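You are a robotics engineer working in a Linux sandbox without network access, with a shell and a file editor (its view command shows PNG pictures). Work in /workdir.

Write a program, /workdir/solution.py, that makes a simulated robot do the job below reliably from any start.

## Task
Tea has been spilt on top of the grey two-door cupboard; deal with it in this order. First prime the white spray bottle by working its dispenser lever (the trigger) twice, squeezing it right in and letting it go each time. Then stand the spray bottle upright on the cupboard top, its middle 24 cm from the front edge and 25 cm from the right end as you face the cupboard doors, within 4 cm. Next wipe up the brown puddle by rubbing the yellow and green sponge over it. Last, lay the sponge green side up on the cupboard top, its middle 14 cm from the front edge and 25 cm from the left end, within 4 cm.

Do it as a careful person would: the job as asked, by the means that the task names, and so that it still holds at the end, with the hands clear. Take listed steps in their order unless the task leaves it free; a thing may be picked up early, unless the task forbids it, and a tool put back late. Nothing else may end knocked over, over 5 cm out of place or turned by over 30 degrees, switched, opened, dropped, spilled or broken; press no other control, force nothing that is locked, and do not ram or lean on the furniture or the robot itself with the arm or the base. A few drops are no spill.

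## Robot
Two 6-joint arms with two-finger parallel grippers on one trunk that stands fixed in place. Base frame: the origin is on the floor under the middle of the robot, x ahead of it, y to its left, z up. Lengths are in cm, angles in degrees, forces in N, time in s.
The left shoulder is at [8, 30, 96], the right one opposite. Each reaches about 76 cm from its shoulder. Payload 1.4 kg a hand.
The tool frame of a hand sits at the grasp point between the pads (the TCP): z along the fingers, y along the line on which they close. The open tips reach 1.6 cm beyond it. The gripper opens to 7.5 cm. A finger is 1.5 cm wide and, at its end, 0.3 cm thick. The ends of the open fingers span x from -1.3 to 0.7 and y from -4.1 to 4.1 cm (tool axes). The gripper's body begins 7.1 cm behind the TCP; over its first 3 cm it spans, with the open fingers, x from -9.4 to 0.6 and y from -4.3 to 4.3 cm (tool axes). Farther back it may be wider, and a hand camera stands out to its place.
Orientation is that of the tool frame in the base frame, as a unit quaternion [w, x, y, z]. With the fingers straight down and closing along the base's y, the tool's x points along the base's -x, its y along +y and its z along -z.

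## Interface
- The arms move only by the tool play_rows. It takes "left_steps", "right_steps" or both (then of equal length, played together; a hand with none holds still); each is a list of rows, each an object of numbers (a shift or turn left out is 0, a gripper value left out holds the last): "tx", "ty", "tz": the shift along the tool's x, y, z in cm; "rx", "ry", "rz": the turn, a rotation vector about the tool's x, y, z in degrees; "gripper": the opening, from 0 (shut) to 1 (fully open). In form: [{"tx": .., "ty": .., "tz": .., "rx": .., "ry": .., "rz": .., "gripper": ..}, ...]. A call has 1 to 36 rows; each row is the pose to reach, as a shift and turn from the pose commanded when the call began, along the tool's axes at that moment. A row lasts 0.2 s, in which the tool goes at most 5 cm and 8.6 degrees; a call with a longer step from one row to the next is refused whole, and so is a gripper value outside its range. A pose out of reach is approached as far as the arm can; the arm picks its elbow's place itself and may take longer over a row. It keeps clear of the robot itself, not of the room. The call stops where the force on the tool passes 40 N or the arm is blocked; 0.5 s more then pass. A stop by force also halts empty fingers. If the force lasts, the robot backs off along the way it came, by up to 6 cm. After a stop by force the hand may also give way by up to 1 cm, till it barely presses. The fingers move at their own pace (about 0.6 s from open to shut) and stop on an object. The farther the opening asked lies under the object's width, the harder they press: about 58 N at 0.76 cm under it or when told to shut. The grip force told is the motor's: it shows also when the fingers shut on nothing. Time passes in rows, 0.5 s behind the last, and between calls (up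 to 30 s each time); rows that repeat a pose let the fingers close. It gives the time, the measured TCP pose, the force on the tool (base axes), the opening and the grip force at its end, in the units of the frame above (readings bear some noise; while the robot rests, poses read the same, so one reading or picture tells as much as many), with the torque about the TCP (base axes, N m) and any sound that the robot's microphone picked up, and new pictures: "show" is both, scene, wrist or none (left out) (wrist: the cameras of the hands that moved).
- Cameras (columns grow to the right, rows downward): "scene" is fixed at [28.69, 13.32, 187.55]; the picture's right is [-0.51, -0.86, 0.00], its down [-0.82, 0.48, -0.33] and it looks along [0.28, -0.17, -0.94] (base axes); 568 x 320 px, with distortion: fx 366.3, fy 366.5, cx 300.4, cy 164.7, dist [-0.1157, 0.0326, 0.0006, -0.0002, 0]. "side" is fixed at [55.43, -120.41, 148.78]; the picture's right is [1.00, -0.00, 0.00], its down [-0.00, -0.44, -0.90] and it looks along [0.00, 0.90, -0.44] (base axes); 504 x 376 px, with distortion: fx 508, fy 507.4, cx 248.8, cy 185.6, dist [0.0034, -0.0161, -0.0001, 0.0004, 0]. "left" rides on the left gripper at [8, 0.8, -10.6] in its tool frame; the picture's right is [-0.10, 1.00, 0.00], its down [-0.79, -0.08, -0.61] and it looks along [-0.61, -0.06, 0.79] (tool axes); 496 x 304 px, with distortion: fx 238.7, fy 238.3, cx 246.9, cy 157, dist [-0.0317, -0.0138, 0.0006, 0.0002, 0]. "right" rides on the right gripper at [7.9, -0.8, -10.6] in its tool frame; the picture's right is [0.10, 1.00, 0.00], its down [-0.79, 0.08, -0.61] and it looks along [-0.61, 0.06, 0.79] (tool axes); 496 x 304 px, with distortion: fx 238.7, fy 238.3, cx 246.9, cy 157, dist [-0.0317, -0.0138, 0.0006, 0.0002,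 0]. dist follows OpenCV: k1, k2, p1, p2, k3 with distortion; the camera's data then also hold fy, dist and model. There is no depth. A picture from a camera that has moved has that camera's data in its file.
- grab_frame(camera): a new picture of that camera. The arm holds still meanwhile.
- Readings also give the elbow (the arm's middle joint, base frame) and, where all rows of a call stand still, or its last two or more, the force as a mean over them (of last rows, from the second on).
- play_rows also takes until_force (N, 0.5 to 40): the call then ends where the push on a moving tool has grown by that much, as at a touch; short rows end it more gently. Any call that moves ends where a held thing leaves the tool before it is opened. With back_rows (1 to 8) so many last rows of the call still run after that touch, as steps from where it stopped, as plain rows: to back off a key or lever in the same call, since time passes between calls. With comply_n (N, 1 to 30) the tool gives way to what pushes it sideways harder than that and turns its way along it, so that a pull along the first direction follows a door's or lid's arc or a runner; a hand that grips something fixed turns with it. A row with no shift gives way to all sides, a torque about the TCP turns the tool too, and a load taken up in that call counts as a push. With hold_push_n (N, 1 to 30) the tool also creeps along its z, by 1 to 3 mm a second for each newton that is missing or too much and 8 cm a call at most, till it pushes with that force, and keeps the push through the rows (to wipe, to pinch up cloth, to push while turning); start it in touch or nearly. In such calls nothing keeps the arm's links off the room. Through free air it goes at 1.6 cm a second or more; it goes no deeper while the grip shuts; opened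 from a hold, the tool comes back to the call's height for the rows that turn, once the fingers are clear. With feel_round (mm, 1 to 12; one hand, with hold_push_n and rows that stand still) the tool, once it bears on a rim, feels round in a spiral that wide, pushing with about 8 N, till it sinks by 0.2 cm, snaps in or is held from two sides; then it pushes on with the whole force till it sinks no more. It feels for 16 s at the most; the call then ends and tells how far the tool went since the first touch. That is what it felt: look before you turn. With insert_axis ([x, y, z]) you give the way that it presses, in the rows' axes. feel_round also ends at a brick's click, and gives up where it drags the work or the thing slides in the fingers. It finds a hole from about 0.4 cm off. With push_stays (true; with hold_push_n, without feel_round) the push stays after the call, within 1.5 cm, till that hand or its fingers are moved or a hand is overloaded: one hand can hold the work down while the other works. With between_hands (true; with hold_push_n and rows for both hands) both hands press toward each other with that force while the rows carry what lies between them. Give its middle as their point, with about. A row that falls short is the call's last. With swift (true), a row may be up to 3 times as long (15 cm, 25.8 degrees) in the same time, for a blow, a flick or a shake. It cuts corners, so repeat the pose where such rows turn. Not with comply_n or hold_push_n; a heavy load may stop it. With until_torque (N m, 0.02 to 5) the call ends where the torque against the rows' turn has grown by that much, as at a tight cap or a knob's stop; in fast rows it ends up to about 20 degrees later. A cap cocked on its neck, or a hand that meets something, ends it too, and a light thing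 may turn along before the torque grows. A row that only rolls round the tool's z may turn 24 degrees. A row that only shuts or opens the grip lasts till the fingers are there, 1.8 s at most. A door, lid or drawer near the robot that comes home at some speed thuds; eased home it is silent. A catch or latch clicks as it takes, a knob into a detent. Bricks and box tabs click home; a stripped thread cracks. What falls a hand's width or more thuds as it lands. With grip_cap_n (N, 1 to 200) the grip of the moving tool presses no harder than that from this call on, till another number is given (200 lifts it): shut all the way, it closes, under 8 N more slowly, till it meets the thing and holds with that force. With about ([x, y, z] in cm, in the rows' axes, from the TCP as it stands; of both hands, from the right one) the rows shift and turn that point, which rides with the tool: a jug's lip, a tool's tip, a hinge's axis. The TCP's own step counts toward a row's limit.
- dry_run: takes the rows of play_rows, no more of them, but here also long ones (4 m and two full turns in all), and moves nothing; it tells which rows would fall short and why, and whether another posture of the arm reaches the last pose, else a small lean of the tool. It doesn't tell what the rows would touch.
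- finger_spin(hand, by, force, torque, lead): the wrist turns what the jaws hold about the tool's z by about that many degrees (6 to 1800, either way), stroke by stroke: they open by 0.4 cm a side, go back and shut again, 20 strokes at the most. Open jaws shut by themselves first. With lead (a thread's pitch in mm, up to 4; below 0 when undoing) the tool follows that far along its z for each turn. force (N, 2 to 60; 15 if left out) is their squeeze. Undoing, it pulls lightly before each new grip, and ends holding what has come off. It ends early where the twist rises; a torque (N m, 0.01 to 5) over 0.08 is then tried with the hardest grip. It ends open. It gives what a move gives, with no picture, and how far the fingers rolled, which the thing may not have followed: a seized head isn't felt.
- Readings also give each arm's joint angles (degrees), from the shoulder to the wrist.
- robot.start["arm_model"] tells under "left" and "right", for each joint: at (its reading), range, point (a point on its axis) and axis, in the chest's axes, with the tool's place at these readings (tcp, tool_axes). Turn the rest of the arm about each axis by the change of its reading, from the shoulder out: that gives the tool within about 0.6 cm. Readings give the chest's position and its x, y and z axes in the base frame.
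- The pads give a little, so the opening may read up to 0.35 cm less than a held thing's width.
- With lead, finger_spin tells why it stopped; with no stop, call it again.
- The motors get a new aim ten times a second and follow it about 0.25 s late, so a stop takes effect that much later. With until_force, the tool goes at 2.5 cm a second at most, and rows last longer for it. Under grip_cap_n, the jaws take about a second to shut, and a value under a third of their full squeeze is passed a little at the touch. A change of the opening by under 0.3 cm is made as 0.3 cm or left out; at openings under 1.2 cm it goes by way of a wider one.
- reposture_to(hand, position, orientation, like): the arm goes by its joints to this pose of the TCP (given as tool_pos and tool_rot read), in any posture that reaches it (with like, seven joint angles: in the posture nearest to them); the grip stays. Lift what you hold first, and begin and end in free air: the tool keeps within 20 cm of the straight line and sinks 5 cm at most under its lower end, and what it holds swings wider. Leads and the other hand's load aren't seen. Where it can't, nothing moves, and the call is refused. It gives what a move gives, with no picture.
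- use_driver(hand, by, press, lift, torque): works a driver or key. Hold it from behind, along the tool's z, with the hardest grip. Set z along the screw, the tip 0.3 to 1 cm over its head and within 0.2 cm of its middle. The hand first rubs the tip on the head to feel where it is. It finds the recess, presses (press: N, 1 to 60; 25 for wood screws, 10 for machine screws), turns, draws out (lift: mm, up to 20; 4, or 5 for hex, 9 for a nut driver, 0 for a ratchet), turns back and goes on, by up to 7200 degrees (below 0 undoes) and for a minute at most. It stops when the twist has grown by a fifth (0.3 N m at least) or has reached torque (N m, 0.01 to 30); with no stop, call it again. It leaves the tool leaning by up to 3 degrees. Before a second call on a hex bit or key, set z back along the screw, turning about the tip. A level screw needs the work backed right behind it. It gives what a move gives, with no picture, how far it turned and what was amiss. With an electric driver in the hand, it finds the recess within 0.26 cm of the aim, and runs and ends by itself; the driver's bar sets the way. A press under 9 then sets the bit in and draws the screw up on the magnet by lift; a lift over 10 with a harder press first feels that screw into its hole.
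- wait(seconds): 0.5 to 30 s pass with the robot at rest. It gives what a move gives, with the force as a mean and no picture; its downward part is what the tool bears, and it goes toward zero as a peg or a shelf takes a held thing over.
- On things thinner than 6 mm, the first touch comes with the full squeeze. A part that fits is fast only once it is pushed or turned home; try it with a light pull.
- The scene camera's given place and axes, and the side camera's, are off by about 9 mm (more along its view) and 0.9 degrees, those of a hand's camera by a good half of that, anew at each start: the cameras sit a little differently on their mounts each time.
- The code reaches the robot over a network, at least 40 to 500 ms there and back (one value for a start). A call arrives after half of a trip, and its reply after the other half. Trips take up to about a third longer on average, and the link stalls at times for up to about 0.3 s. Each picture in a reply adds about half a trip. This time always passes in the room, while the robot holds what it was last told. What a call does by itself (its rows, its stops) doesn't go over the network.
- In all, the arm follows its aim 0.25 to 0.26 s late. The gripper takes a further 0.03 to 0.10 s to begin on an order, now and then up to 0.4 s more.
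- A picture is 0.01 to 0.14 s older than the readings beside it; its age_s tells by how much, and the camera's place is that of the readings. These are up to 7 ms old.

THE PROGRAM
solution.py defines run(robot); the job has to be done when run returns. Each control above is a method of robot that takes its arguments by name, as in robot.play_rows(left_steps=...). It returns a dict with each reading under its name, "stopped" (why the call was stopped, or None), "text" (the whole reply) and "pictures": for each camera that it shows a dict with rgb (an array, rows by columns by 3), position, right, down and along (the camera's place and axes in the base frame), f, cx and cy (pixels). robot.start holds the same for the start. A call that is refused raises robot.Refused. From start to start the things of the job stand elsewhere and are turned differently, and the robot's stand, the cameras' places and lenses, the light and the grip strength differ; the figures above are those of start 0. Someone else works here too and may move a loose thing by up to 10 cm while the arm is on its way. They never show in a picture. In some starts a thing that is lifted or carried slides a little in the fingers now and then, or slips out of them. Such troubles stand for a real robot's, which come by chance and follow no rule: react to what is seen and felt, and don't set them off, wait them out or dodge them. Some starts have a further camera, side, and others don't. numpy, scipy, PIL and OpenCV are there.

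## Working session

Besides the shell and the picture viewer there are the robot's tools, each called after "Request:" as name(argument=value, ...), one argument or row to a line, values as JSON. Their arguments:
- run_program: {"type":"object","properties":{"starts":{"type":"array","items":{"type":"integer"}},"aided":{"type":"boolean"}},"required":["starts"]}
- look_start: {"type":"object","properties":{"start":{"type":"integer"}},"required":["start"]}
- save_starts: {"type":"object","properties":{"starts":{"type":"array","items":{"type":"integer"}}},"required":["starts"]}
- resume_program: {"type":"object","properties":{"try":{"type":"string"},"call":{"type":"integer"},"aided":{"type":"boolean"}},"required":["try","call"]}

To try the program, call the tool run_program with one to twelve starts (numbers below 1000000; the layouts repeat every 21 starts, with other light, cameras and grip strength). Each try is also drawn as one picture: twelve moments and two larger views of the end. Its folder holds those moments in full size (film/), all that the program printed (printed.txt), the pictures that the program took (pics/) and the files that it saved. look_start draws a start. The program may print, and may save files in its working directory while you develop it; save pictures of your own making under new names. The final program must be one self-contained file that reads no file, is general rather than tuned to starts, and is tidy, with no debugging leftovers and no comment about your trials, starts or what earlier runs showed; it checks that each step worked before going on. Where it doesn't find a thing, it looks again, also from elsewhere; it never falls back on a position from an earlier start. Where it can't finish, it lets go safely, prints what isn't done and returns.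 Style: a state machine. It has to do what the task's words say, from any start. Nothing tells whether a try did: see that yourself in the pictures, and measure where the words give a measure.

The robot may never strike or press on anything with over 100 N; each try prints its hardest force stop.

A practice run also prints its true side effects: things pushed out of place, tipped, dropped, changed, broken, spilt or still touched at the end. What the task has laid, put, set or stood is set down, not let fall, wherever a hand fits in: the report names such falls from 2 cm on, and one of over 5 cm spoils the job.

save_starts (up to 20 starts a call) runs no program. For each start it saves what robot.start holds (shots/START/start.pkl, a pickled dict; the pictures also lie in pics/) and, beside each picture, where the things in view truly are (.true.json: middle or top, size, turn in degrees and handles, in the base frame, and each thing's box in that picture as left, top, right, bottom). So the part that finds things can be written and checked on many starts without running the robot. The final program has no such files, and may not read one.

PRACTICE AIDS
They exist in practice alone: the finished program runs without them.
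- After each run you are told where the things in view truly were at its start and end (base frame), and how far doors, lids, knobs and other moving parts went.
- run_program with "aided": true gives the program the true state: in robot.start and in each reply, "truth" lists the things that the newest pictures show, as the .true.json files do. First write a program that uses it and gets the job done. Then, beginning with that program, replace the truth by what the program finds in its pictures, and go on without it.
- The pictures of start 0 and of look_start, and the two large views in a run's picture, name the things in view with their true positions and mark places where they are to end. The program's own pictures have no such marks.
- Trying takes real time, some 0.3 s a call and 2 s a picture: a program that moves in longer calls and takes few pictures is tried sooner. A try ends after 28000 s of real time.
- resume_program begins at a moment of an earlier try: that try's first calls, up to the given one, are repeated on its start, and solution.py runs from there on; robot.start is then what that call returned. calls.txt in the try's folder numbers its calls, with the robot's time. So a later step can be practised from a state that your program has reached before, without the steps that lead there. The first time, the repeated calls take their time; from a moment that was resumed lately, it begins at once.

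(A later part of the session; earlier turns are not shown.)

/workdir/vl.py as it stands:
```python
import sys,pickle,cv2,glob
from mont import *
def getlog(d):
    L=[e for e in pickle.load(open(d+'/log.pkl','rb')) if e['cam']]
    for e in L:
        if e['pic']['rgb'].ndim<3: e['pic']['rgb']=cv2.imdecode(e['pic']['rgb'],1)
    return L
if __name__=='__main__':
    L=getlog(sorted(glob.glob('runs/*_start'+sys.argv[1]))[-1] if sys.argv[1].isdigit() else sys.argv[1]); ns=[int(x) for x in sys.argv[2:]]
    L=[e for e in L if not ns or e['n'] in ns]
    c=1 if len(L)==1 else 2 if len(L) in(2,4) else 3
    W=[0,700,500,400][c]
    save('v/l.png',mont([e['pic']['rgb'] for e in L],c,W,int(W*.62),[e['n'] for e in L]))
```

```bash
cd /workdir && cat parts/e_arm.py parts/f_plan.py
```

```text
# ---------------------------------------------------------------- the arms

SIDES = {"left": 1, "right": -1}
FULL_OPENING = 7.5
ROW_TIME = 0.2
SHOULDER_OUT, UPPER_ARM, FOREARM, WRIST = 2.0, 26.4, 25.22, 7.4
WRIST_ZERO = math.radians(76.24)
WRIST_TO_TOOL = np.array([4.4, 0.0, 16.63])
STIFFNESS = np.array([8000.0, 8000.0, 10000.0, 1000.0, 1000.0, 1000.0])  # N cm a radian
FRICTION = np.radians([0.21, 0.47, 0.49, 0.47, 0.29, 0.3])  # how far a joint trails its aim
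LEVEL = np.array([[0.0, 0.0, 1.0], [0.0, 1.0, 0.0], [-1.0, 0.0, 0.0]])


class Setback(Exception):
    """A step did not work out; the job looks again and has another go."""


def aim(azimuth, pitch=0.0):
    """Tool axes for fingers that head along an azimuth, pitched down from the level."""
    return yawed(azimuth) @ rot([0, pitch, 0]) @ LEVEL


def shoulder(hand):
    return np.array([6.0, 30.0 * SIDES[hand], 96.0])


def joints_for(hand, pose):
    """The six joint angles, in radians, that bring the tool to a pose."""
    across, closing, along = pose.R.T
    x, y, z = pose.apply(-WRIST_TO_TOOL) - shoulder(hand)
    turn = math.atan2(y, x)
    outward, sideways, _ = yawed(math.degrees(turn)).T
    pitch = math.atan2(-along[2], along @ outward)
    out, up = math.hypot(x, y) - SHOULDER_OUT - WRIST * math.cos(pitch), z + WRIST * math.sin(pitch)
    cosine = (out ** 2 + up ** 2 - UPPER_ARM ** 2 - FOREARM ** 2) / (2 * UPPER_ARM * FOREARM)
    elbow = math.acos(max(-1.0, min(1.0, cosine)))
    lift = math.atan2(out, up) - math.atan2(FOREARM * math.sin(elbow),
                                            UPPER_ARM + FOREARM * math.cos(elbow))
    return np.array([turn, lift, elbow, pitch - lift - elbow + WRIST_ZERO,
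                     math.asin(max(-1.0, min(1.0, along @ sideways))),
                     math.atan2(across @ sideways, closing @ sideways)])


def pose_for(hand, joints):
    turn, lift, elbow, bend, swing, roll = joints
    pitch = lift + elbow + bend - WRIST_ZERO
    lengths, angles = [UPPER_ARM, FOREARM, WRIST], [lift, lift + elbow, pitch + np.pi / 2]
    plane = Pose(shoulder(hand), yawed(math.degrees(turn)))
    wrist = Pose([SHOULDER_OUT + np.sin(angles) @ lengths, 0.0, np.cos(angles) @ lengths],
                 rot([0, math.degrees(pitch), 0]) @ yawed(math.degrees(swing)) @ LEVEL
                 @ yawed(math.degrees(roll)))
    return plane @ wrist @ Pose(WRIST_TO_TOOL)


def levers(joints):
    """How many cm the tool rises for a radian of each joint."""
    def height(_, lift, elbow, bend, swing, roll):
        pitch = lift + elbow + bend - WRIST_ZERO
        drop, _, length = WRIST_TO_TOOL
        ahead = WRIST + length * math.cos(swing) - drop * math.sin(roll) * math.sin(swing)
        return (UPPER_ARM * math.cos(lift) + FOREARM * math.cos(lift + elbow)
                - ahead * math.sin(pitch) - drop * math.cos(roll) * math.cos(pitch))

    return np.array([height(*joints + step) - height(*joints) for step in 1e-3 * np.eye(6)]) / 1e-3


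def braced(hand, pose, load):
    """The joint angles to ask for so that the soft joints hold a pose under a weight in N."""
    joints = joints_for(hand, pose)
    return joints + load * levers(joints) / STIFFNESS if load else joints


def slack(hand, pose, load=0.0):
    """Roughly how many cm a tool pose lies within the arm's reach and joint ranges."""
    _, _, elbow, bend, swing, roll = np.degrees(braced(hand, pose, load))
    stretch = (UPPER_ARM + FOREARM) * (1 - math.cos(math.radians(elbow / 2))) if elbow > 5 else -5.0
    return min(stretch, min(88 - abs(bend), 88 - abs(swing), 112 - abs(roll), 155 - elbow) / 4)


def travel_time(start, end, speed, turn_rate=33.0):
    return max(np.linalg.norm(end.p - start.p) / speed,
               np.linalg.norm(rotvec(end.R @ start.R.T)) / turn_rate, 1e-3)


def route(start, waypoints, speed, least_time=0.0):
    """Poses a row apart along straight legs, with a gentle start and stop."""
    corners = [start, *waypoints]
    times = np.cumsum([0.0] + [travel_time(a, b, speed) for a, b in zip(corners, waypoints)])
    count = max(math.ceil(max(times[-1], least_time) / ROW_TIME), 2)
    paces = [1 / 3, 2 / 3] + [1.0] * (count - 2) + [2 / 3, 1 / 3]
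    marks = np.interp(np.cumsum(paces) * times[-1] / count, times, range(len(times)))
    legs = np.minimum(marks.astype(int), len(waypoints) - 1)
    return [corners[leg].blend(corners[leg + 1], mark - leg) for leg, mark in zip(legs, marks)]


class Arm:
    """One arm with its gripper and camera. It keeps track of the commanded pose, which lies off
    the measured one by what the load and the joints' friction take up."""

    def __init__(self, robot, hand):
        self.robot, self.hand = robot, hand
        self.reading = robot.start
        self.command, self.load, self.drag = self.pose, 0.0, np.zeros(6)
        self.mount_shift, self.clear = np.zeros(3), None

    @property
    def pose(self):
        w, *axis = self.reading[f"{self.hand}_tool_rot"]
        return Pose(self.reading[f"{self.hand}_tool_pos"], Rotation.from_quat([*axis, w]).as_matrix())

    @property
    def width(self):
        return self.reading[f"{self.hand}_width"]

    @property
    def squeeze(self):
        return self.reading[f"{self.hand}_finger_force"]

    def play(self, commands, opening=None):
        """Plays poses as rows; tells whether all of them ran."""
        for first in range(0, len(commands), 36):
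            batch = commands[first:first + 36]
            steps = [self.command.inverse() @ command for command in batch]
            rows = [dict(zip(("tx", "ty", "tz", "rx", "ry", "rz"), map(float, [*s.p, *rotvec(s.R)])))
                    for s in steps]
            if opening is not None:
                rows[0]["gripper"] = opening / FULL_OPENING
            self.reading = self.robot.play_rows(**{f"{self.hand}_steps": rows})
            if self.reading["stopped"] or "out of reach" in self.reading["text"]:
                self.command, self.load, self.drag = self.pose, 0.0, np.zeros(6)
                return False
            self.command = batch[-1]
        return True

    def move(self, *waypoints, speed=18.0, load=None, fine=False):
        """Goes through waypoints while the weight borne changes to load. Something soft that
        settles in the fingers may stop the call as if it had left them; the move then goes on."""
        load = self.load if load is None else load
        for _ in range(4):
            poses = route(self.pose, waypoints, speed, 0.3 * abs(load - self.load))
            if self.play(self.commands_for(poses, load, fine)):
                self.load = load
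                return
            if not ("left the tool" in str(self.reading["stopped"]) and 4 < self.squeeze < 25):
                break
            waypoints = waypoints[-1:]
        raise Setback(self.reading["stopped"] or "the arm fell short")

    def commands_for(self, poses, load, fine):
        """What to ask for so that the tool passes through poses despite load and friction. A fine
        move also keeps whatever else the command now leads by; any other lets that fade."""
        joints = braced(self.hand, self.pose, self.load)
        trim = joints_for(self.hand, self.command) - joints - FRICTION * self.drag
        commands = [self.command]
        for count, pose in enumerate(poses, 1):
            rest = 1 - count / len(poses)
            before, joints = joints, braced(self.hand, pose, load + rest * (self.load - load))
            self.drag = np.clip(self.drag + (joints - before) / 0.002, -1, 1)
            last = commands[-1]
            following = pose_for(self.hand, joints + FRICTION * self.drag + trim * (1 if fine else rest))
            rows = math.ceil(travel_time(last, following, 24.0, 42.0) / ROW_TIME)
            commands += [last.blend(following, (row + 1) / rows) for row in range(rows)]
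        return commands[1:]

    def settle(self, target, within=0.3, tries=4):
        """Takes up what the joints' friction has left of the way to a target."""
        for _ in range(tries):
            if np.linalg.norm(target.p - self.pose.p) < within:
                break
            self.move(target, speed=4.0, fine=True)

    def grip(self, opening):
        """Works the fingers on the spot; tells what was heard meanwhile."""
        heard = ""
        for _ in range(3):
            finished = self.play([self.command] * 2, opening)
            heard += str(self.reading.get("heard") or "")
            if finished:
                break
        return heard

    def look(self):
        view = View(self.robot.grab_frame(camera=self.hand)["pictures"][self.hand])
        view.pose = view.pose.shifted(self.pose.R @ self.mount_shift)
        if self.clear is not None:
            view.clear = self.clear
        return view

    def calibrate(self):
        """Finds how the camera sits against the open fingers."""
        found = find_fingers(self.look(), self.pose)
        if found:
            self.mount_shift, self.clear = self.mount_shift + found[0], found[1]
        return found is not None


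# ---------------------------------------------------------------- ways to hold the things

# Points on the surfaces of the things and of an open hand, to judge the room between them.
BOTTLE_SKIN = np.vstack([drum(1.5, 18, 21)[::4], ring(3.4, 2.1, 14)[::2],
                         block((-3.6, -1, 2, 5.4), (-1, 1), (23, 27)),
                         *[ring(5.3, 2.9, z) for z in (0, 3.5, 7, 10.5)]])
SPONGE_SKIN = block(np.linspace(-4.5, 4.5, 6), np.linspace(-3, 3, 4), (0, SPONGE_HEIGHT))
HAND_SKIN = np.vstack([block((0,), (-4.1, 4.1), (1.6, -1)),
                       block((-4, 0), (-6.2, 6.2), (-4,)),
                       block((-9.4, -4.4, 0.6), (-4.5, 0, 4.5), (-7, -11, -15, -19)),
                       block((7, 10), (-2, 2), (-11.5,))])
LEAST_ROOM = 2.0
LEAST_SLACK = 0.5


@dataclass(eq=False)
class Hold:
    """A hand's pose in a thing's frame, and the stations from which it looks on its way in."""
    hand: str
    tool: Pose
    stations: list
    weight: float
    dislike: float

    @property
    def way_in(self):
        """The stations near the thing, which can't be left out."""
        return [station for station in self.stations if gap(station.p, (0, 0)) < 12]

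    def straight_out(self, radius, azimuth):
        """The thing's place at a distance from the shoulder, the hand heading straight out."""
        return standing(shoulder(self.hand) + radius * yawed(azimuth)[:, 0],
                        azimuth - heading(self.tool.R[:, 2]))

    def shortfall(self, points):
        """How far the farthest of some points lies beyond where the held thing's middle can go."""
        reach = next(radius for radius in np.arange(80, 0, -0.5) if slack(
            self.hand, (self.straight_out(radius, 0) @ self.tool).shifted(2 * UP)) > LEAST_SLACK)
        return max(gap(point, shoulder(self.hand)) for point in points) - reach


def holds(point, azimuth, short, stations, pitch=0.0, weight=0.0, dislike=0.0):
    """A hold for each hand, short of a point; stations are (back, up, steeper) from the hold."""
    ahead = yawed(azimuth)[:, 0]
    tool = Pose(np.array(point) - short * ahead, aim(azimuth, pitch))
    poses = [Pose(tool.p + up * UP - back * ahead, aim(azimuth, pitch + steeper))
             for back, up, steeper in stations]
    return [Hold(hand, tool, poses, weight, dislike) for hand in SIDES]


BOTTLE_STATIONS = ((20, 0, 0), (13, 0, 0), (8, 0, 0), (4, 0, 0))
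SPONGE_STATIONS = ((8.5, 7, 15), (8.5, 0.5, 0), (6.5, 0.1, 0), (3.5, 0, 0))

# From the side, low enough to pass under the head; the fingers then rise to collar and trigger.
TRIGGER_RISE = 1.6
TRIGGER_HOLDS = [hold for side, skew in itertools.product((-1, 1), (-2, 3, 8, 13))
                 for hold in holds((1.5, 0, 19.0), side * (90 + skew), 0.3, BOTTLE_STATIONS + ((0, 0, 0),),
                                   dislike=((skew - 7) / 6) ** 2)]
# Under the collar, from the sides on which the fingers miss the trigger and the head's tail.
NECK_HOLDS = [hold for azimuth, pitch in itertools.product((*range(-90, 91, 15), 180), (-12, -5, 2))
              for hold in holds((0, 0, 18.7), azimuth, 0.4, BOTTLE_STATIONS, pitch, weight=11.0,
                                dislike=(pitch + 12) / 7 * (0 < abs(azimuth) < 70))]
# Across the sponge's width, from either end.
SPONGE_HOLDS = [hold for end, pitch, short in itertools.product((0, 180), (47, 41), (0, 1.2, 2.2))
                for hold in holds((0, 0, 2.4), end, short, SPONGE_STATIONS, pitch,
                                  dislike=(47 - pitch) / 6 + short)]
# Shut fingertips beside one end of the sponge, to swing it about its other end.
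NUDGES = [replace(hold, tool=hold.tool.shifted(spot))
          for azimuth, pitch in itertools.product(range(0, 360, 20), (47, 41))
          for hold in holds((0, 0, 2.6), azimuth, 0, SPONGE_STATIONS[:1], pitch, dislike=(47 - pitch) / 6)
          for spot in block((-3.0, 3.0), (-5.6, 5.6), (0,))]


def swing(nudge, angle):
    """How the sponge moves, in its own frame, when a nudge turns it through an angle."""
    end, side, _ = np.sign(nudge.tool.p)
    pivot, R = np.array([-5.0 * end, 0.0, 0.0]), yawed(-angle * end * side)
    return Pose(pivot - R @ pivot, R)


@dataclass(eq=False)
class Thing:
    """A loose thing: how it is found from afar and from near, and how it is picked up."""
    name: str
    find: callable
    at_hand: callable
    skin: np.ndarray
    holds: list
    opening: float
    closing: float
    held_widths: tuple
    lookout: tuple
    symmetry: int
    pivot: np.ndarray

    def resting(self, pose):
        """The place on the top that a pose seen or held by a slightly tilted hand stands for."""
        return standing(pose.apply(self.pivot), pose.yaw)

    def alike(self, one, other, leeway):
        return (gap(one.apply(self.pivot), other.apply(self.pivot)) < leeway
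                and abs(wrap(one.yaw - other.yaw, self.symmetry)) < 25)


SPRAY = Thing("spray bottle", find_bottle, bottle_at_hand, BOTTLE_SKIN, NECK_HOLDS,
              opening=5.0, closing=0.0, held_widths=(2.3, 3.9), lookout=(100, 0), symmetry=360,
              pivot=COLLAR)
PAD = Thing("sponge", find_sponge, sponge_at_hand, SPONGE_SKIN, SPONGE_HOLDS,
            opening=FULL_OPENING, closing=3.4, held_widths=(2.8, 6.3), lookout=(97, 55), symmetry=180,
            pivot=SPONGE_MIDDLE)


class Obstacles:
    """What a hand and its load have to keep away from."""

    def __init__(self, skins):
        self.tree = cKDTree(np.vstack([np.empty((0, 3)), *skins]))

    def room(self, points):
        return min(float(self.tree.query(points, distance_upper_bound=10)[0].min()), 10.0)

    def way(self, hand, start, end, skin, wanted=4.0):
        """Waypoints to a pose that bend towards the shoulder as far as the room requires."""
        middle = start.blend(end, 0.5)
        inward = -yawed(heading(middle.p - shoulder(hand)))[:, 0]

        def merit(bend):
            poses = route(start, [middle.shifted(bend * inward), end], 15.0)
            room = np.minimum([self.room(pose.apply(skin)) for pose in poses], wanted)
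            spare = min(LEAST_SLACK, *[slack(hand, pose) for pose in poses])
            return room.min() + room.mean() + 5 * spare - 0.02 * abs(bend)

        return middle.shifted(max((0, 3, 6, 10, 14, -3, -6, -10), key=merit) * inward), end


def strain(hold, place, obstacles):
    """How awkward it is to take or leave a thing at a place with a hold; inf if it can't be."""
    tool = place @ hold.tool
    spare = slack(hold.hand, tool, hold.weight)
    if spare < 2 * LEAST_SLACK:
        return math.inf
    way_in = [place @ station for station in hold.way_in]
    spare = min(spare, *[slack(hold.hand, pose) for pose in way_in])
    room = obstacles.room(np.vstack([pose.apply(HAND_SKIN) for pose in [tool, *way_in]]))
    if spare < 2 * LEAST_SLACK or room < LEAST_ROOM / 2:
        return math.inf
    aside = wrap(heading(tool.R[:, 2]) - heading(tool.p - shoulder(hold.hand)))
    return hold.dislike + 4 / spare + 4 / room + (aside / 45) ** 2


def cheapest(options):
    """The (cost, choice) pair of least cost, or (inf, None) if none is feasible."""
    return min([(math.inf, None), *options], key=lambda option: option[0])


def best_hold(uses, place, obstacles):
    """uses tells for each hold what it would cost to do the intended work with it."""
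    return cheapest((cost + strain(hold, place, obstacles), hold)
                    for hold, cost in uses.items() if cost < math.inf)


def best_nudge(place, top, obstacles):
    """The nudge and its angle that leave the sponge lengthwise before a hand and well on the top."""
    def cost(nudge, angle):
        end = place @ swing(nudge, angle)
        if top.inset(end.p) < min(5.0, top.inset(place.p)):
            return math.inf
        outward = end.p - shoulder(nudge.hand)
        return (strain(nudge, place, obstacles) + 8 / obstacles.room(end.apply(SPONGE_SKIN))
                + (wrap(end.yaw - heading(outward), 180) / 30) ** 2 + ((gap(outward, (0, 0)) - 52) / 5) ** 2)

    _, choice = cheapest((cost(*pair), pair) for pair in itertools.product(NUDGES, (25, 40, 55)))
    if choice is None:
        raise Setback("the sponge is out of reach")
    return choice


def rubbing_lanes(hold, stain, top, obstacles):
    """Arcs of sponge places about the shoulder that cover a stain, the middle one first."""
    x, y, _ = (stain - shoulder(hold.hand)).T
    radii, angles = np.hypot(x, y), np.degrees(np.arctan2(y, x))
    half = max(np.ptp(radii) / 2 + 2.5 - SPONGE_HALF_LENGTH, 1.5)
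    lanes = []
    for offset in sorted(np.linspace(-half, half, 1 + 2 * math.ceil(half / 4)), key=abs):
        lane = []
        for angle in np.linspace(angles.min() - 3, angles.max() + 3, 9):
            for radius in (radii.min() + radii.max()) / 2 + offset - np.arange(0, 6, 0.5):
                place = hold.straight_out(radius, angle)
                tool = place @ hold.tool
                skin = np.vstack([place.apply(SPONGE_SKIN), tool.apply(HAND_SKIN)])
                if (slack(hold.hand, tool.shifted(2 * UP)) > LEAST_SLACK and top.inset(place.p) > 3
                        and obstacles.room(skin) > LEAST_ROOM):
                    lane.append(place)
                    break
        if len(lane) > 2:
            lanes.append(lane)
    return lanes
```

```bash
cd /workdir && cat parts/g_scene.py parts/h_hands.py
```

```text
# ---------------------------------------------------------------- what is known of the scene

class Scene:
    """The cupboard top, the tea and the things' last known places. The scene camera sits a
    little off its stated place, so what it shows is shifted to agree with the hands' cameras."""

    def __init__(self, robot):
        self.robot = robot
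        self.shift = np.zeros(3)
        self.views = {camera: [self.prepared(picture, camera)]
                      for camera, picture in robot.start["pictures"].items() if camera not in SIDES}
        self.top = None
        self.stain = np.empty((0, 3))
        self.places = {}
        self.sightings = {}

    def prepared(self, picture, camera):
        view = View(picture)
        view.balance_on(Plan((55, -35), (90, 35), cell=1.0).points)
        if camera == "scene":
            view.pose = view.pose.shifted(self.shift)
        return view

    def look(self, camera="scene"):
        view = self.prepared(self.robot.grab_frame(camera=camera)["pictures"][camera], camera)
        self.views[camera].append(view)
        return view

    def survey(self, thing):
        """Seeks a thing with the scene camera and tells whether it shows. What a hand has found
        out about its place holds for as long as this camera sees no change."""
        before, found = self.sightings.pop(thing, None), thing.find(self.look(), self.top)
        if found:
            self.sightings[thing] = found
            if not (before and thing.alike(found, before, 1.5)):
                self.places[thing] = found
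        return found is not None

    def note(self, thing, place):
        """Records a thing's place, or with None that it is not where it was."""
        if place is None:
            self.places.pop(thing, None)
        else:
            self.places[thing] = thing.resting(place)

    def align(self, thing):
        """Shifts all else so that the scene camera sees a thing where a hand has found it."""
        place, sighting = self.places[thing], self.sightings.get(thing)
        if sighting and gap(place.p, sighting.p - self.shift) < 5:
            shift = place.p - sighting.p
            self.shift = self.shift + shift
            self.top = Top(self.top.corners + shift[:2])
            self.stain = self.stain + shift
            for view in self.views["scene"]:
                view.pose = view.pose.shifted(shift)
            for poses in (self.places, self.sightings):
                poses.update({key: pose.shifted(shift) for key, pose in poses.items()})
            self.places[thing] = place

    def tea(self, view):
        """The patches of tea in a picture, leaving out the coloured things."""
        for thing, place in self.places.items():
            view.mask_out(place.apply(thing.skin * [1.3, 1.5, 1.0]))
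        return find_tea(view, self.top)

    def obstacles(self, apart_from=None):
        return Obstacles([place.apply(thing.skin) for thing, place in self.places.items()
                          if thing is not apart_from])

    def free_places(self, thing, keep_clear=()):
        """Dry places on the near half of the top where a thing may be left for a moment."""
        others, wet = self.obstacles(thing), Obstacles([self.stain, *keep_clear])
        for from_front, from_right, yaw in itertools.product(
                (8, 11, 15), range(12, 69, 4), range(0, thing.symmetry, 20)):
            place = standing(self.top.place(from_front, from_right), yaw)
            skin = place.apply(thing.skin)
            if others.room(skin) > 5 and wet.room(skin) > 3:
                yield place


# ---------------------------------------------------------------- handling things

PARKED = {hand: Pose([41.0, 36.0 * side, 108.0], aim(0)) for hand, side in SIDES.items()}
CARRY_HEIGHT = 2.4
RISE_PER_NEWTON = 1.3
RUBBING_FORCE = 4.0


class Hands:
    """The two arms, of which one at a time works, holding one thing at most."""

    def __init__(self, robot, scene):
        self.scene = scene
        self.arms = {hand: Arm(robot, hand) for hand in SIDES}
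        self.thing = self.hold = None
        self.engaged = set()

    @property
    def arm(self):
        return self.arms[self.hold.hand]

    def travel(self, arm, target):
        arm.move(*self.scene.obstacles().way(arm.hand, arm.pose, target, HAND_SKIN, 6.0))

    def park(self, arm):
        """Draws the fingers straight out of what they were at, and takes the arm aside."""
        if arm in self.engaged:
            self.engaged.discard(arm)
            ahead = yawed(heading(arm.pose.R[:, 2]))[:, 0]
            low = arm.pose.p[2] < TOP_Z + 12
            ways = [arm.pose.shifted(back * (0.6 * low * UP - ahead)) for back in (11, 8, 5)]
            arm.move(next((way for way in ways if slack(arm.hand, way) > LEAST_SLACK), ways[-1]),
                     speed=8.0, load=0.0)
        if np.linalg.norm(arm.pose.p - PARKED[arm.hand].p) > 3:
            self.travel(arm, PARKED[arm.hand])
        if arm.width < FULL_OPENING - 0.3:
            arm.grip(FULL_OPENING)

    def other_views(self, height, pitch):
        """Pictures of the top from elsewhere: the side camera, if any, and each hand."""
        if "side" in self.scene.views:
            yield self.scene.look("side")
        for (hand, side), (aside, azimuth) in itertools.product(SIDES.items(), ((22, 10), (14, 25))):
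            yield self.look_from(self.arms[hand],
                                 Pose([41, aside * side, height], aim(-azimuth * side, pitch)))

    def look_from(self, arm, pose):
        self.travel(arm, pose)
        view = arm.look()
        view.balance_on(self.scene.top.plan().points[::4, ::4])
        self.park(arm)
        return view

    def locate(self, thing):
        """A thing's place after a new look, from elsewhere too if the scene camera leaves doubt."""
        scene = self.scene
        if not (scene.survey(thing) and thing in scene.places):
            finds = (thing.find(view, scene.top) for view in self.other_views(*thing.lookout))
            found = next(filter(None, finds), scene.sightings.get(thing))
            if found is None:
                raise Setback(f"the {thing.name} is not to be seen")
            if thing not in scene.places or gap(found.p, scene.places[thing].p) > 6:
                scene.note(thing, found)
        return scene.places[thing]

    def sight(self, arm, thing, expected, leeway):
        """A thing's place by the hand's camera, which has to be near the expected one."""
        place = thing.at_hand(arm.look(), expected)
        self.scene.note(thing, place)
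        if place is None or not thing.alike(place, expected, leeway):
            raise Setback(f"the {thing.name} is not where it was")
        return place

    def line_up(self, thing, hold, expected, station):
        """Steers by the hand's camera till the hand is at a station in the thing's frame. It
        does not follow a thing that gives way, since it may be pushing it."""
        arm, distance = self.arms[hold.hand], np.linalg.norm(station.p - hold.tool.p)
        allowed = np.array([0.4, 0.2, 0.4]) * max(1, distance / 7) ** 3
        for _ in range(3):
            place = self.sight(arm, thing, expected, 1.2 + distance / 10)
            target = place @ station
            if (np.abs((target.p - arm.pose.p) @ yawed(heading(target.R[:, 2]))) < allowed).all():
                break
            self.step(arm, target)
        return place

    def step(self, arm, target):
        if slack(arm.hand, target) < LEAST_SLACK / 2:
            raise Setback("the hand can't follow")
        arm.move(target, speed=7.0, fine=True)
        arm.settle(target, 0.3, 2)

    def approach(self, thing, hold):
        """Brings the open hand through a hold's stations; gives the thing's place as it sees it."""
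        arm, place = self.arms[hold.hand], self.scene.places[thing]
        stations = [station for station in hold.stations
                    if slack(arm.hand, place @ station) > 2 * LEAST_SLACK]
        self.travel(arm, place @ stations[0])
        self.engaged.add(arm)
        place = self.sight(arm, thing, place, 5.5)
        for station in stations:
            if station in hold.way_in or slack(arm.hand, place @ station) > 2 * LEAST_SLACK:
                self.step(arm, place @ station)
                place = self.line_up(thing, hold, place, station)
        self.scene.align(thing)
        return place

    def pick_up(self, thing, hold):
        arm = self.arms[hold.hand]
        place = self.approach(thing, hold)
        if thing.opening < FULL_OPENING:
            arm.grip(thing.opening)
        self.step(arm, place @ hold.tool)
        arm.grip(thing.closing)
        self.thing, self.hold = thing, replace(hold, tool=thing.resting(place).inverse() @ arm.pose)
        self.check_grip()
        raised, load = arm.pose.shifted(CARRY_HEIGHT * UP), hold.weight / 2
        while load < 16:
            arm.move(raised, speed=5.0, load=load)
            missing = raised.p[2] - arm.pose.p[2]
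            if missing < 0.8:
                return
            load += missing / RISE_PER_NEWTON
        raise Setback(f"the {thing.name} does not lift")

    def check_grip(self):
        least, most = self.thing.held_widths
        if not least < self.arm.width < most or self.arm.squeeze < 3:
            raise Setback(f"the {self.thing.name} is not in the fingers")

    def carry(self, place):
        """Carries the held thing to just above a place, in stages that keep its height."""
        arm = self.arm
        skin = np.vstack([HAND_SKIN, self.hold.tool.inverse().apply(self.thing.skin)])
        end = (place @ self.hold.tool).shifted(CARRY_HEIGHT * UP)
        start = arm.pose.shifted((end.p - arm.pose.p) * UP)
        for corner in self.scene.obstacles(self.thing).way(arm.hand, start, end, skin):
            stages = math.ceil(travel_time(start, corner, 8.0))
            for stage in range(stages):
                arm.move(start.blend(corner, (stage + 1) / stages), speed=8.0, fine=True)
                self.check_grip()
            start = corner
        arm.settle(end, 1.0, 2)

    def put_down(self):
        """Lowers the held thing where it is till the top bears it, lets go and parks."""
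        arm, thing, tool = self.arm, self.thing, self.hold.tool
        self.thing = self.hold = None
        if arm.squeeze > 3 and arm.width > 1:
            rest = thing.resting(arm.pose @ tool.inverse()) @ tool
            arm.move(rest.shifted(-UP), speed=2.5, fine=True)
            arm.move(rest, speed=2.5, load=-1.5)
            arm.move(arm.pose, load=0.0)
            self.scene.note(thing, arm.pose @ tool.inverse())
            arm.grip(arm.width + 0.6)
        else:
            self.scene.note(thing, None)
        arm.grip(thing.opening)
        self.park(arm)

    def choose_hold(self, thing, uses):
        """The best of the useful holds; where none is in reach, the thing is first moved."""
        for _ in range(4):
            place, obstacles = self.locate(thing), self.scene.obstacles(thing)
            _, hold = best_hold(uses, place, obstacles)
            if hold:
                return hold
            if thing is PAD and all(strain(hold, place, obstacles) == math.inf for hold in thing.holds):
                self.nudge_sponge()
            else:
                self.set_aside(thing, [(best_hold(uses, spot, obstacles)[0], spot)
                                       for spot in self.scene.free_places(thing)])
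        raise Setback(f"the {thing.name} does not come within reach")

    def nudge_sponge(self):
        """Swings a sponge that lies crosswise round with the shut fingertips."""
        nudge, angle = best_nudge(self.scene.places[PAD], self.scene.top, self.scene.obstacles(PAD))
        arm = self.arms[nudge.hand]
        place = self.approach(PAD, nudge)
        start = place @ nudge.tool
        arm.grip(0.0)
        self.step(arm, start.shifted(4 * UP))
        self.step(arm, start)
        arm.move(*[Pose((place @ swing(nudge, turn)).apply(nudge.tool.p * [1, 0.75, 1]), start.R)
                   for turn in np.linspace(0, angle, 5)], speed=4.0, fine=True)
        arm.move(arm.pose.shifted(5 * UP + 0.2 * (start.p - arm.pose.p)), speed=6.0)
        self.park(arm)

    def set_aside(self, thing, spots):
        """Moves a thing to the best of some (cost, place) pairs."""
        place, obstacles = self.scene.places[thing], self.scene.obstacles(thing)
        takes = {hold: strain(hold, place, obstacles) for hold in thing.holds}
        options = []
        for cost, spot in spots:
            if cost < math.inf:
                effort, hold = best_hold(takes, spot, obstacles)
                options.append((cost + effort + gap(spot.p, place.p) / 10, (hold, spot)))
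        _, choice = cheapest(options)
        if choice is None:
            raise Setback(f"the {thing.name} is out of reach")
        self.pick_up(thing, choice[0])
        self.carry(choice[1])
        self.put_down()

    def deliver(self, thing, goal):
        """Brings a thing to a goal, by way of the other hand if need be."""
        obstacles = self.scene.obstacles(thing)
        ends = [(short + 8 / obstacles.room(place.apply(thing.skin)), place)
                for short, yaw in itertools.product((0.0, 1.2), range(0, 360, 15))
                for place in [standing(goal() - [short, 0, 0], yaw)]]
        endings = {hold: cheapest((cost + strain(hold, end, obstacles), end) for cost, end in ends)
                   for hold in thing.holds + [self.hold] if hold}
        uses = {hold: endings[hold][0] for hold in thing.holds}
        planned_goal, hold = goal(), self.hold
        if hold and endings[hold][1] is None:
            _, spot = cheapest((strain(hold, spot, obstacles) + best_hold(uses, spot, obstacles)[0], spot)
                               for place in self.scene.free_places(thing)
                               for spot in (place, standing(place.p, place.yaw + 180))
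                               if strain(hold, spot, obstacles) < math.inf)
            if spot:
                self.carry(spot)
            self.put_down()
        if self.hold is None:
            hold = self.choose_hold(thing, uses)
            self.pick_up(thing, hold)
        self.carry(endings[hold][1].shifted(goal() - planned_goal))
        self.put_down()

    def rub(self, stain):
        """Rubs the held sponge to and fro over a stain, and lifts it off."""
        arm, tool = self.arm, self.hold.tool
        lanes = rubbing_lanes(self.hold, stain, self.scene.top, self.scene.obstacles(PAD))
        if not lanes:
            raise Setback("the sponge does not reach the tea")
        self.carry(lanes[0][0])
        arm.move(lanes[0][0] @ tool, speed=4.0, load=-RUBBING_FORCE)
        for lane in 2 * lanes:
            arm.move(*[place @ tool for place in lane + lane[::-1]], speed=8.0)
            self.check_grip()
        arm.move(arm.pose.shifted(CARRY_HEIGHT * UP), speed=4.0, load=0.5)

    def inspect(self, spot):
        """Takes the sponge aside and looks at a spot of the top with the free hand."""
        side, pivot = SIDES[self.hold.hand], shoulder(self.hold.hand)
        self.carry(self.hold.straight_out(gap(spot, pivot) - 10, heading(spot - pivot) + 14 * side))
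        self.scene.note(PAD, self.arm.pose @ self.hold.tool.inverse())
        free = next(arm for arm in self.arms.values() if arm is not self.arm)
        azimuth = heading(spot - shoulder(free.hand))
        poses = [Pose(spot + 16 * UP - short * yawed(azimuth)[:, 0], aim(azimuth, 55))
                 for short in range(16, 40, 2)]
        return self.look_from(free, max(poses, key=lambda pose: min(slack(free.hand, pose), 2)))
```

```bash
cd /workdir && cat parts/i_job.py dev.py
```

```text
# ---------------------------------------------------------------- the job

STROKES = 2
TRIGGER_IN = (4.0, 5.4)  # the fingers' opening with the trigger right in
GOALS = {SPRAY: (24.0, 25.0), PAD: (14.0, TOP_LENGTH - 25.0)}  # from the front, from the right
WELL_PLACED, JUST_PLACED = 2.3, 3.5
MOST_RUBS = 4
MOST_VISITS = 9


class State(Enum):
    PREPARE = auto()
    PRIME = auto()
    STAND_BOTTLE = auto()
    FIND_TEA = auto()
    WIPE = auto()
    LAY_SPONGE = auto()
    REVIEW = auto()
    DONE = auto()
    GIVEN_UP = auto()


class Job:
    """The state machine. Each state has a method of its name that gives the next state."""

    def __init__(self, robot):
        self.robot = robot
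        self.scene = Scene(robot)
        self.hands = Hands(robot, self.scene)
        self.strokes = self.rubs = 0
        self.wiped = False
        self.deliveries = Counter()

    def prepare(self):
        for arm in self.hands.arms.values():
            self.hands.park(arm)
            for azimuth in (0, 20, -20, 35):
                if azimuth:
                    arm.move(Pose(PARKED[arm.hand].p, aim(-azimuth * SIDES[arm.hand])))
                if arm.calibrate():
                    break
        for camera in sorted(self.scene.views):
            self.scene.look(camera)
            self.scene.top = find_top(self.scene.views[camera])
            if self.scene.top:
                self.note_tea()
                return State.PRIME
        raise Setback("the cupboard top is not to be seen")

    def prime(self):
        if self.strokes == STROKES:
            return State.STAND_BOTTLE
        hold = self.hands.choose_hold(SPRAY, dict.fromkeys(TRIGGER_HOLDS, 0.0))
        arm = self.hands.arms[hold.hand]
        place = self.hands.approach(SPRAY, hold)
        self.hands.step(arm, (place @ hold.tool).shifted(TRIGGER_RISE * UP))
        while self.strokes < STROKES:
            clicked = "click" in arm.grip(0.0)
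            held_in = TRIGGER_IN[0] < arm.width < TRIGGER_IN[1]
            arm.grip(FULL_OPENING)
            self.strokes += clicked or held_in
            if not held_in:
                raise Setback("the fingers do not sit well on the trigger")
        self.hands.park(arm)
        return State.STAND_BOTTLE

    def stand_bottle(self):
        if self.at_goal(SPRAY):
            return State.FIND_TEA
        site = self.goal(SPRAY) + drum(6.0, 0.0, SPONGE_HEIGHT)
        if self.scene.survey(PAD) and self.scene.obstacles(SPRAY).room(site) < 1:
            self.hands.set_aside(PAD, [(0.0, spot) for spot in self.scene.free_places(PAD, [site])])
        else:
            self.deliver(SPRAY)
        return State.STAND_BOTTLE

    def find_tea(self):
        self.note_tea()
        views = self.hands.other_views(*PAD.lookout)
        while not len(self.scene.stain):
            view = next(views, None)
            if view is None:
                raise Setback("the tea is not to be seen")
            self.note_tea(view)
        return State.WIPE

    def wipe(self):
        stain = self.scene.stain
        beyond = {hold: max(hold.shortfall(stain), 2.0) for hold in SPONGE_HOLDS}
        least = min(beyond.values())
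        if self.hands.thing and self.hands.hold.shortfall(stain) > max(least + 1.0, 4.0):
            self.hands.put_down()
        if self.hands.thing is None:
            uses = {hold: 2 * cost for hold, cost in beyond.items() if cost < least + 1.1}
            self.hands.pick_up(PAD, self.hands.choose_hold(PAD, uses))
        self.hands.rub(self.scene.stain)
        self.rubs += 1
        wet, view = Obstacles([self.scene.stain]), self.hands.inspect(self.scene.stain.mean(axis=0))
        left = [patch for patch in self.scene.tea(view) if wet.room(patch) < 7]
        self.scene.stain = np.vstack([np.empty((0, 3)), *left])
        self.wiped = not left
        return State.LAY_SPONGE if self.wiped or self.rubs == MOST_RUBS else State.WIPE

    def lay_sponge(self):
        if self.hands.thing is None and self.at_goal(PAD):
            return State.REVIEW
        self.deliver(PAD)
        return State.LAY_SPONGE

    def review(self):
        if not self.at_goal(SPRAY):
            self.deliver(SPRAY)
            return State.LAY_SPONGE
        if not self.wiped:
            self.report("some tea does not come off")
        return State.DONE

    def goal(self, thing):
        return self.scene.top.place(*GOALS[thing])

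    def deliver(self, thing):
        self.deliveries[thing] += 1
        self.hands.deliver(thing, lambda: self.goal(thing))

    def at_goal(self, thing):
        place = self.hands.locate(thing)
        miss = gap(self.scene.sightings.get(thing, place).p, self.goal(thing))
        return miss < (WELL_PLACED if self.deliveries[thing] < 3 else JUST_PLACED)

    def note_tea(self, view=None):
        for thing in (SPRAY, PAD) if view is None else ():
            self.scene.survey(thing)
        puddles = [patch for patch in self.scene.tea(view or self.scene.look()) if len(patch) > 130]
        self.scene.stain = np.vstack([self.scene.stain, *puddles[:1]])

    def let_go(self):
        """Sets down what is held and takes both hands clear."""
        for _ in range(3):
            try:
                if self.hands.thing:
                    self.hands.put_down()
                for arm in self.hands.arms.values():
                    if arm.width < SPRAY.opening - 0.3:
                        arm.grip(FULL_OPENING)
                    self.hands.park(arm)
                return
            except (Setback, self.robot.Refused):
                continue

    def report(self, reason):
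        def placed(thing):
            return thing in self.scene.places and gap(self.scene.places[thing].p, self.goal(thing)) < 4

        steps = {"priming the spray bottle": self.strokes >= STROKES,
                 "standing the spray bottle in its place": placed(SPRAY),
                 "wiping up the tea": self.wiped,
                 "laying the sponge in its place": placed(PAD)}
        undone = ", ".join(step for step, done in steps.items() if not done)
        print(f"Stopped because {reason}. Not done: {undone or 'the last check'}.")

    def run(self):
        state, visits, reason = State.PREPARE, Counter(), ""
        while state not in (State.DONE, State.GIVEN_UP):
            visits[state] += 1
            if visits[state] > MOST_VISITS:
                self.let_go()
                self.report(reason)
                state = State.GIVEN_UP
                continue
            try:
                state, reason = getattr(self, state.name.lower())(), "a step did not succeed"
            except (Setback, self.robot.Refused) as setback:
                reason = str(setback)
                self.let_go()


def run(robot):
    Job(robot).run()

# ---- dev wrapper
import pickle as _pk, traceback as _tb
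np.set_printoptions(precision=2,suppress=True,linewidth=200)
_LOG=[]
def dbg(*a):
    with open('log.txt','a') as f: print(*a,file=f)
class _Spy:
    def __init__(s,r): s.r=r; s.start=r.start; s.Refused=r.Refused; s.n=0; s.T={}; s.last=r.start; s.note(r.start)
    def note(s,out):
        for t in out.get('truth') or []: s.T[t['name']]=t
    def __getattr__(s,name):
        def call(**kw):
            s.n+=1
            try: out=getattr(s.r,name)(**kw)
            except s.r.Refused as e: dbg('  #%d REFUSED'%s.n,name,e); raise
            s.note(out)
            if name=='grab_frame':
                c=kw['camera']; p=dict(out['pictures'][c]); p['rgb']=cv2.imencode('.png',p['rgb'])[1]
                _LOG.append(dict(n=s.n,cam=c,pic=p,read={k:v for k,v in s.last.items() if k not in('pictures','truth','arm_model')},truth=out.get('truth')))
                dbg('  #%d pic %s'%(s.n,c))
            elif 'left_tool_pos' in out:
                s.last=out
                for h in ('left','right'):
                    if h+'_steps' in kw or kw.get('hand')==h:
                        q=out[h+'_tool_rot'];R=Rotation.from_quat([*q[1:],q[0]]).as_matrix()
                        dbg('  #%d t%.1f %s n%d'%(s.n,out['time_s'],h[0].upper(),len(kw.get(h+'_steps',[]))),out[h+'_tool_pos'],'az%.0f p%.0f'%(heading(R[:,2]),-np.degrees(np.arcsin(R[2,2]))),'F',out[h+'_wrist_force'],'w',out[h+'_width'],out[h+'_finger_force'],{k:v for k,v in kw.items() if 'steps' not in k} or '',out['stopped'] or '',
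                            {k:v for k,v in out.items() if not k.startswith(('left','right','chest','stopped')) and k not in('text','pictures','truth','stopped','time_s')} or '')
            return out
        return call
_run=run
def run(robot):
    global SPY
    SPY=_Spy(robot)
    try: _run(SPY)
    except Exception: dbg(_tb.format_exc()); raise
    finally: _pk.dump(_LOG,open('log.pkl','wb'))
def tB():
    t=SPY.T['spray bottle'];y=t['yaw']+180; return standing(np.array(t['centre'])-yawed(y)[:,0]*.25,y)
def tS():
    t=SPY.T['sponge'];c=np.array(t['corners'])[:,:2];a,b=c[1]-c[0],c[2]-c[1]
    return standing(t['centre'],heading(a if a@a>b@b else b))
def _P(p): return 'None' if p is None else '(%.1f %.1f %.1f y%.0f)'%(*p.p,p.yaw)
def _T():
    o=''
    if 'spray bottle' in SPY.T: t=SPY.T['spray bottle']; o+=' trueB(%.1f %.1f foot%.1f y%.0f t%.0f)'%(*t['centre'][:2],t['foot_top_z'][0],wrap(t['yaw']+180),t['tilt'])
    if 'sponge' in SPY.T: t=SPY.T['sponge']; o+=' trueS(%.1f %.1f %.1f top%.1f y%.0f)'%(*t['centre'],t['top_z'],wrap(tS().yaw,180))
    return o
def _wrap(c,n,pre=None,post=None):
    f=getattr(c,n)
    def g(*a,**k):
        if pre: dbg(pre(*a,**k))
        r=f(*a,**k)
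        if post: dbg(post(r,*a))
        return r
    setattr(c,n,g)
for _s in list(State):
    if hasattr(Job,_s.name.lower()): _wrap(Job,_s.name.lower(),lambda j,n=_s.name:'== '+n)
_wrap(Setback,'__init__',lambda e,m:'!! '+str(m))
_wrap(Scene,'survey',None,lambda r,s,t:'survey %s %s shift %s top %s'%(t.name,_P(s.sightings.get(t)),s.shift[:2],s.top.place(20,40)[:2])+_T())
_wrap(Scene,'note',lambda s,t,p:'near %s %s'%(t.name,_P(p and Pose(p.apply(t.pivot)-t.pivot,p.R)))+_T())
_wrap(Scene,'tea',None,lambda r,*a:'tea '+' '.join('%.1f@%.1f,%.1f'%(len(p)/16,*p.mean(0)[:2]) for p in r[:6]))
_wrap(Arm,'calibrate',None,lambda r,a:'cal %s %s'%(r,a.mount_shift))
def _H(h,t,o):
    T=h.scene.places[t]@o.tool
    return 'approach %s %s psi%.0f az%.0f pitch%.0f lean%.0f slack%.1f'%(t.name,o.hand,heading(o.tool.R[:,2]),heading(T.R[:,2]),-np.degrees(np.arcsin(T.R[2,2])),np.degrees(np.arcsin(T.R[2,1])),slack(o.hand,T,o.weight))
_wrap(Hands,'approach',_H)
_wrap(Hands,'carry',lambda h,p:'carry to %s load %.1f'%(_P(p),h.arm.load))
_acc=accepted
def accepted(m,q):
    b=best(m)
    if not b or b[0].quality<max(q,0.95*(q>.5)): dbg('   quality',b and round(b[0].quality,2),b and _P(b[0].pose))
    return _acc(m,q)
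_play=Arm.play
def _pl(a,commands,opening=None):
    q0=joints_for(a.hand,a.pose);c0=joints_for(a.hand,a.command);l0=a.load
    r=_play(a,commands,opening)
    _LOG.append(dict(n=SPY.n,cam=None,hand=a.hand,q0=q0,q1=joints_for(a.hand,a.pose),c=np.array([c0]+[joints_for(a.hand,c) for c in commands]),load=l0,ok=r,sq=a.squeeze,j=a.reading[a.hand+'_joint angles']))
    return r
Arm.play=_pl
_cg=Hands.check_grip
def _cg2(h):
    if SPY.T:
        h.arm.look();P=h.arm.pose;A=yawed(heading(P.R[:,2]));t=SPY.T[h.thing.name]
        dbg('HELD',(np.array(t['centre'])-P.p)@A,'yaw%.0f tilt%s'%(wrap((tB() if h.thing is SPRAY else tS()).yaw-heading(P.R[:,2]),h.thing.symmetry),t.get('tilt')),t.get('foot_top_z') or t.get('top_z'),'w',h.arm.width)
    _cg(h)
Hands.check_grip=_cg2
```

```bash
cd /workdir && cat lg.sh sb.sh sm.sh vm.py hs.py; ./lg.sh runs/017_start3 118 142 | cut -c1-260
```

```text
#!/bin/bash
# lg.sh start from to
d=$(ls -d runs/*_start$1 2>/dev/null| tail -1); [ -d "$1" ] && d=$1
awk -v a=${2:-0} -v b=${3:-9999} '/^  #/{n=substr($1,2)+0} n>=a&&n<=b&&!/ pic /' $d/log.txt | sed -e 's/F \[[^]]*, \([-0-9.]*\)\]/Fz \1/; s/[][,]//g; s/  */ /g'
#!/bin/bash
# setbacks only, for a run number
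for d in $(ls -d runs/$1_*); do echo -n "${d#runs/}: "; awk '/^  #/{n=$1} /^==/{s=substr($2,1,5);c[s]++} /^!!|REFUSED|^Trace|Error/{printf "[%s %s %s] ", s,n,substr($0,4,48)} END{for(k in c) if(c[k]>2||(k=="WIPE"&&c[k]>1)) printf "%s*%d ",k,c[k]}' $d/log.txt | cut -c1-260; echo; done | grep -v -e "^$" -e ": $"
#!/bin/bash
for s in "$@"; do d=$(ls -d runs/*_start$s | tail -1); echo "--- $d"; awk '/^  #/{n=$1} /^==/{printf "%s ", substr($2,1,5)} /^!!|REFUSED|^Trace|Error/{print n,$0} /^approach/{printf "[%s %s %s %s] ", substr($(NF-5),1,1),$(NF-4),$(NF-2),$NF}' $d/log.txt | cut -c1-400; echo; done
# vm.py run:n,n run:n ...   (hand pictures are turned upright)
from vl import *
ims=[];lab=[]
for a in sys.argv[1:]:
    d,ns=a.split(':');d=sorted(glob.glob('runs/*_start'+d))[-1] if d.isdigit() else 'runs/'+d
    for e in getlog(d):
        if str(e['n']) in ns.split(','): ims.append(e['pic']['rgb'][::-1,::-1].copy() if e['cam'] in('left','right') else e['pic']['rgb']);lab.append(d.split('start')[1]+':%d'%e['n'])
c=1 if len(ims)==1 else 2 if len(ims) in(2,4) else 3;W=[0,600,420,340][c]
save('v/l.png',mont(ims,c,W,int(W*.62),lab))
# jumps of the held thing in the hand
import sys,re,glob,numpy as np
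for f in sorted(glob.glob('runs/%s_*/log.txt'%sys.argv[1])):
    prev=None
    for l in open(f):
        if l.startswith('  #'): n=l.split()[0]
        if l.startswith('approach'): prev=None
        if l.startswith('HELD'):
            v=np.array([float(x) for x in re.findall(r'-?\d+\.?\d*',l)[:3]])
            if prev is not None and np.abs(v-prev[0]).max()>0.9: print(f[9:-8],n,re.sub(' +',' ',prev[1][5:].strip()+' -> '+l[5:].strip()))
            prev=v,l
 #118 t175.6 R n5 56.69 -23.08 84.14 az8 p46 Fz -0.8 w 3.52 8.8 
HELD 0.09 0.57 0.26 yaw-6 tiltNone 86.3 w 3.52
near sponge (56.4 -23.0 82.6 y5) trueB(74.6 -19.6 foot80.0 y87 t0) trueS(56.7 -22.5 84.4 top86.3 y2)
 #120 t179.3 L n13 49.19 1.69 96.23 az-33 p55 Fz -2.6 w 7.46 0.0 
 #122 t182.9 L n13 40.78 36.01 108.09 az-0 p-0 Fz 2.8 w 7.46 0.0 
tea 
== LAY_SPONGE
carry to (57.2 -0.9 80.0 y0) load 0.5
 #123 t185.1 R n6 56.74 -17.55 84.21 az7 p46 Fz 1.1 w 3.52 9.3 
HELD 0.12 0.44 0.29 yaw-8 tiltNone 86.5 w 3.52
 #125 t187.4 R n6 57.16 -12.0 84.04 az5 p47 Fz 0.9 w 3.52 9.1 
HELD 0.09 0.59 0.36 yaw-7 tiltNone 86.3 w 3.52
 #127 t189.6 R n6 57.26 -6.53 83.94 az4 p46 Fz -0.1 w 3.52 9.1 
HELD 0.09 0.72 0.36 yaw-7 tiltNone 86.3 w 3.52
 #129 t191.9 R n6 57.35 -0.94 83.98 az3 p47 Fz -0.1 w 3.52 8.9 
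HELD -0. 0.84 0.32 yaw-6 tiltNone 86.3 w 3.52
 #131 t194.8 R n9 57.7 -0.71 81.25 az3 p46 Fz 3.4 w 3.52 9.5 
 #132 t196.5 R n5 57.57 -0.91 81.18 az3 p46 Fz 0.3 w 3.52 9.4 
 #133 t198.2 R n5 57.81 -0.85 81.58 az3 p46 Fz -0.5 w 3.52 8.8 
near sponge (57.5 -0.8 80.0 y-0) trueB(74.6 -19.6 foot80.0 y87 t0) trueS(57.6 0.1 81.9 top83.9 y-2)
 #134 t199.5 R n2 57.86 -0.69 81.64 az3 p46 Fz -1.3 w 4.26 7.0 
 #135 t200.8 R n2 57.87 -0.73 81.62 az3 p46 Fz -1.7 w 7.46 0.2 
 #136 t203.8 R n11 46.84 -1.53 87.78 az3 p46 Fz 0.5 w 7.46 0.0 
 #137 t207.3 R n14 41.02 -36.1 108.3 az-0 p-0 Fz 1.8 w 7.46 0.0 {'heard': 'thud'}
 quality 
survey sponge None shift 0.17 -0.4 top 69.29 -4.9 trueB(74.6 -19.6 foot80.0 y87 t0) trueS(23.4 30.0 1.6 top3.2 y-37)
 quality 
 #140 t210.9 L n11 41.02 21.87 96.91 az-10 p55 Fz -3.2 w 7.46 0.0 
 #142 t214.2 L n11 40.93 36.08 107.95 az0 p0 Fz 2.2 w 7.46 0.1 
 quality 
```

```bash
cd /workdir && ls runs | tail -30; ./lg.sh runs/016_start3 48 70 | cut -c1-260; python hs.py 017
```

```text
014_start0
014_start1
014_start16
014_start19
014_start2
014_start4
014_start6
014_start9
015_start1
015_start19
015_start4
016_start0
016_start1
016_start15
016_start3
016_start5
016_start8
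017_start1
017_start10
017_start11
017_start14
017_start17
017_start18
017_start21
017_start22
017_start23
017_start24
017_start25
017_start3
018_start3
 #48 t63.8 R n4 56.8 11.08 96.86 az28 p2 Fz -1.0 w 7.49 0.1 
near spray bottle (60.5 13.5 78.4 y105) trueB(59.4 13.7 foot80.0 y101 t0) trueS(56.6 -22.0 81.6 top83.2 y27)
 #50 t65.7 R n2 56.8 11.08 96.86 az28 p2 Fz -1.6 w 4.99 0.1 
 #51 t67.4 R n5 60.22 13.2 97.37 az30 p2 Fz 1.0 w 4.99 0.0 
 #52 t68.8 R n2 60.4 13.04 97.47 az30 p2 Fz 1.0 w 3.01 54.0 
 #53 t71.7 R n11 60.38 12.91 97.99 az30 p3 Fz -8.0 w 3.01 54.0 
 #54 t73.4 R n5 60.31 12.94 98.11 az30 p3 Fz -10.3 w 3.01 53.9 
 #55 t75.2 R n5 60.39 12.98 98.81 az30 p2 Fz -10.5 w 3.01 54.5 
 #56 t76.7 R n4 60.47 13.08 99.81 az30 p1 Fz -10.3 w 3.01 54.3 
carry to (74.9 -20.0 80.0 y90) load 9.1
 #57 t78.6 R n6 63.04 7.4 100.84 az27 p-0 Fz -8.7 w 3.39 54.3 
 #58 t80.6 R n6 65.28 2.16 100.68 az25 p-0 Fz -8.5 w 3.36 54.2 
 #59 t82.5 R n6 67.37 -3.45 100.56 az23 p1 Fz -7.3 w 3.36 53.7 
 #60 t84.4 R n6 69.86 -9.48 100.47 az19 p1 Fz -5.8 w 3.36 54.1 
 #61 t86.3 R n6 72.32 -14.69 100.47 az17 p1 Fz -6.6 w 3.36 54.2 
 #62 t88.3 R n6 74.64 -20.38 100.47 az15 p1 Fz -5.2 w 3.33 54.5 
 #63 t91.2 R n11 75.08 -20.67 100.24 az15 p-4 Fz -0.9 w 3.26 53.9 
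 #64 t95.5 R n18 75.02 -20.54 99.91 az14 p-3 Fz 3.9 w 3.26 54.1 
 #65 t97.3 R n5 75.07 -20.56 100.13 az14 p-4 Fz 0.9 w 3.26 53.6 
near spray bottle (74.9 -20.1 82.7 y90) trueB(73.5 -20.4 foot79.8 y108 t10) trueS(56.6 -22.0 81.6 top83.2 y27)
 #66 t98.6 R n2 75.07 -20.6 100.11 az14 p-3 Fz -0.7 w 3.87 0.1 
 #67 t99.9 R n2 75.06 -20.62 100.06 az14 p-3 Fz 0.0 w 4.96 0.2 
 #68 t102.5 R n9 64.44 -23.4 99.68 az14 p-3 Fz -3.4 w 4.96 0.0 
 #69 t105.2 R n10 41.05 -36.1 108.2 az-0 p-0 Fz 0.4 w 4.96 0.1 
 #70 t106.5 R n2 41.03 -36.08 108.2 az-0 p-0 Fz 1.7 w 7.46 0.0 
== STAND_BOTTLE
```

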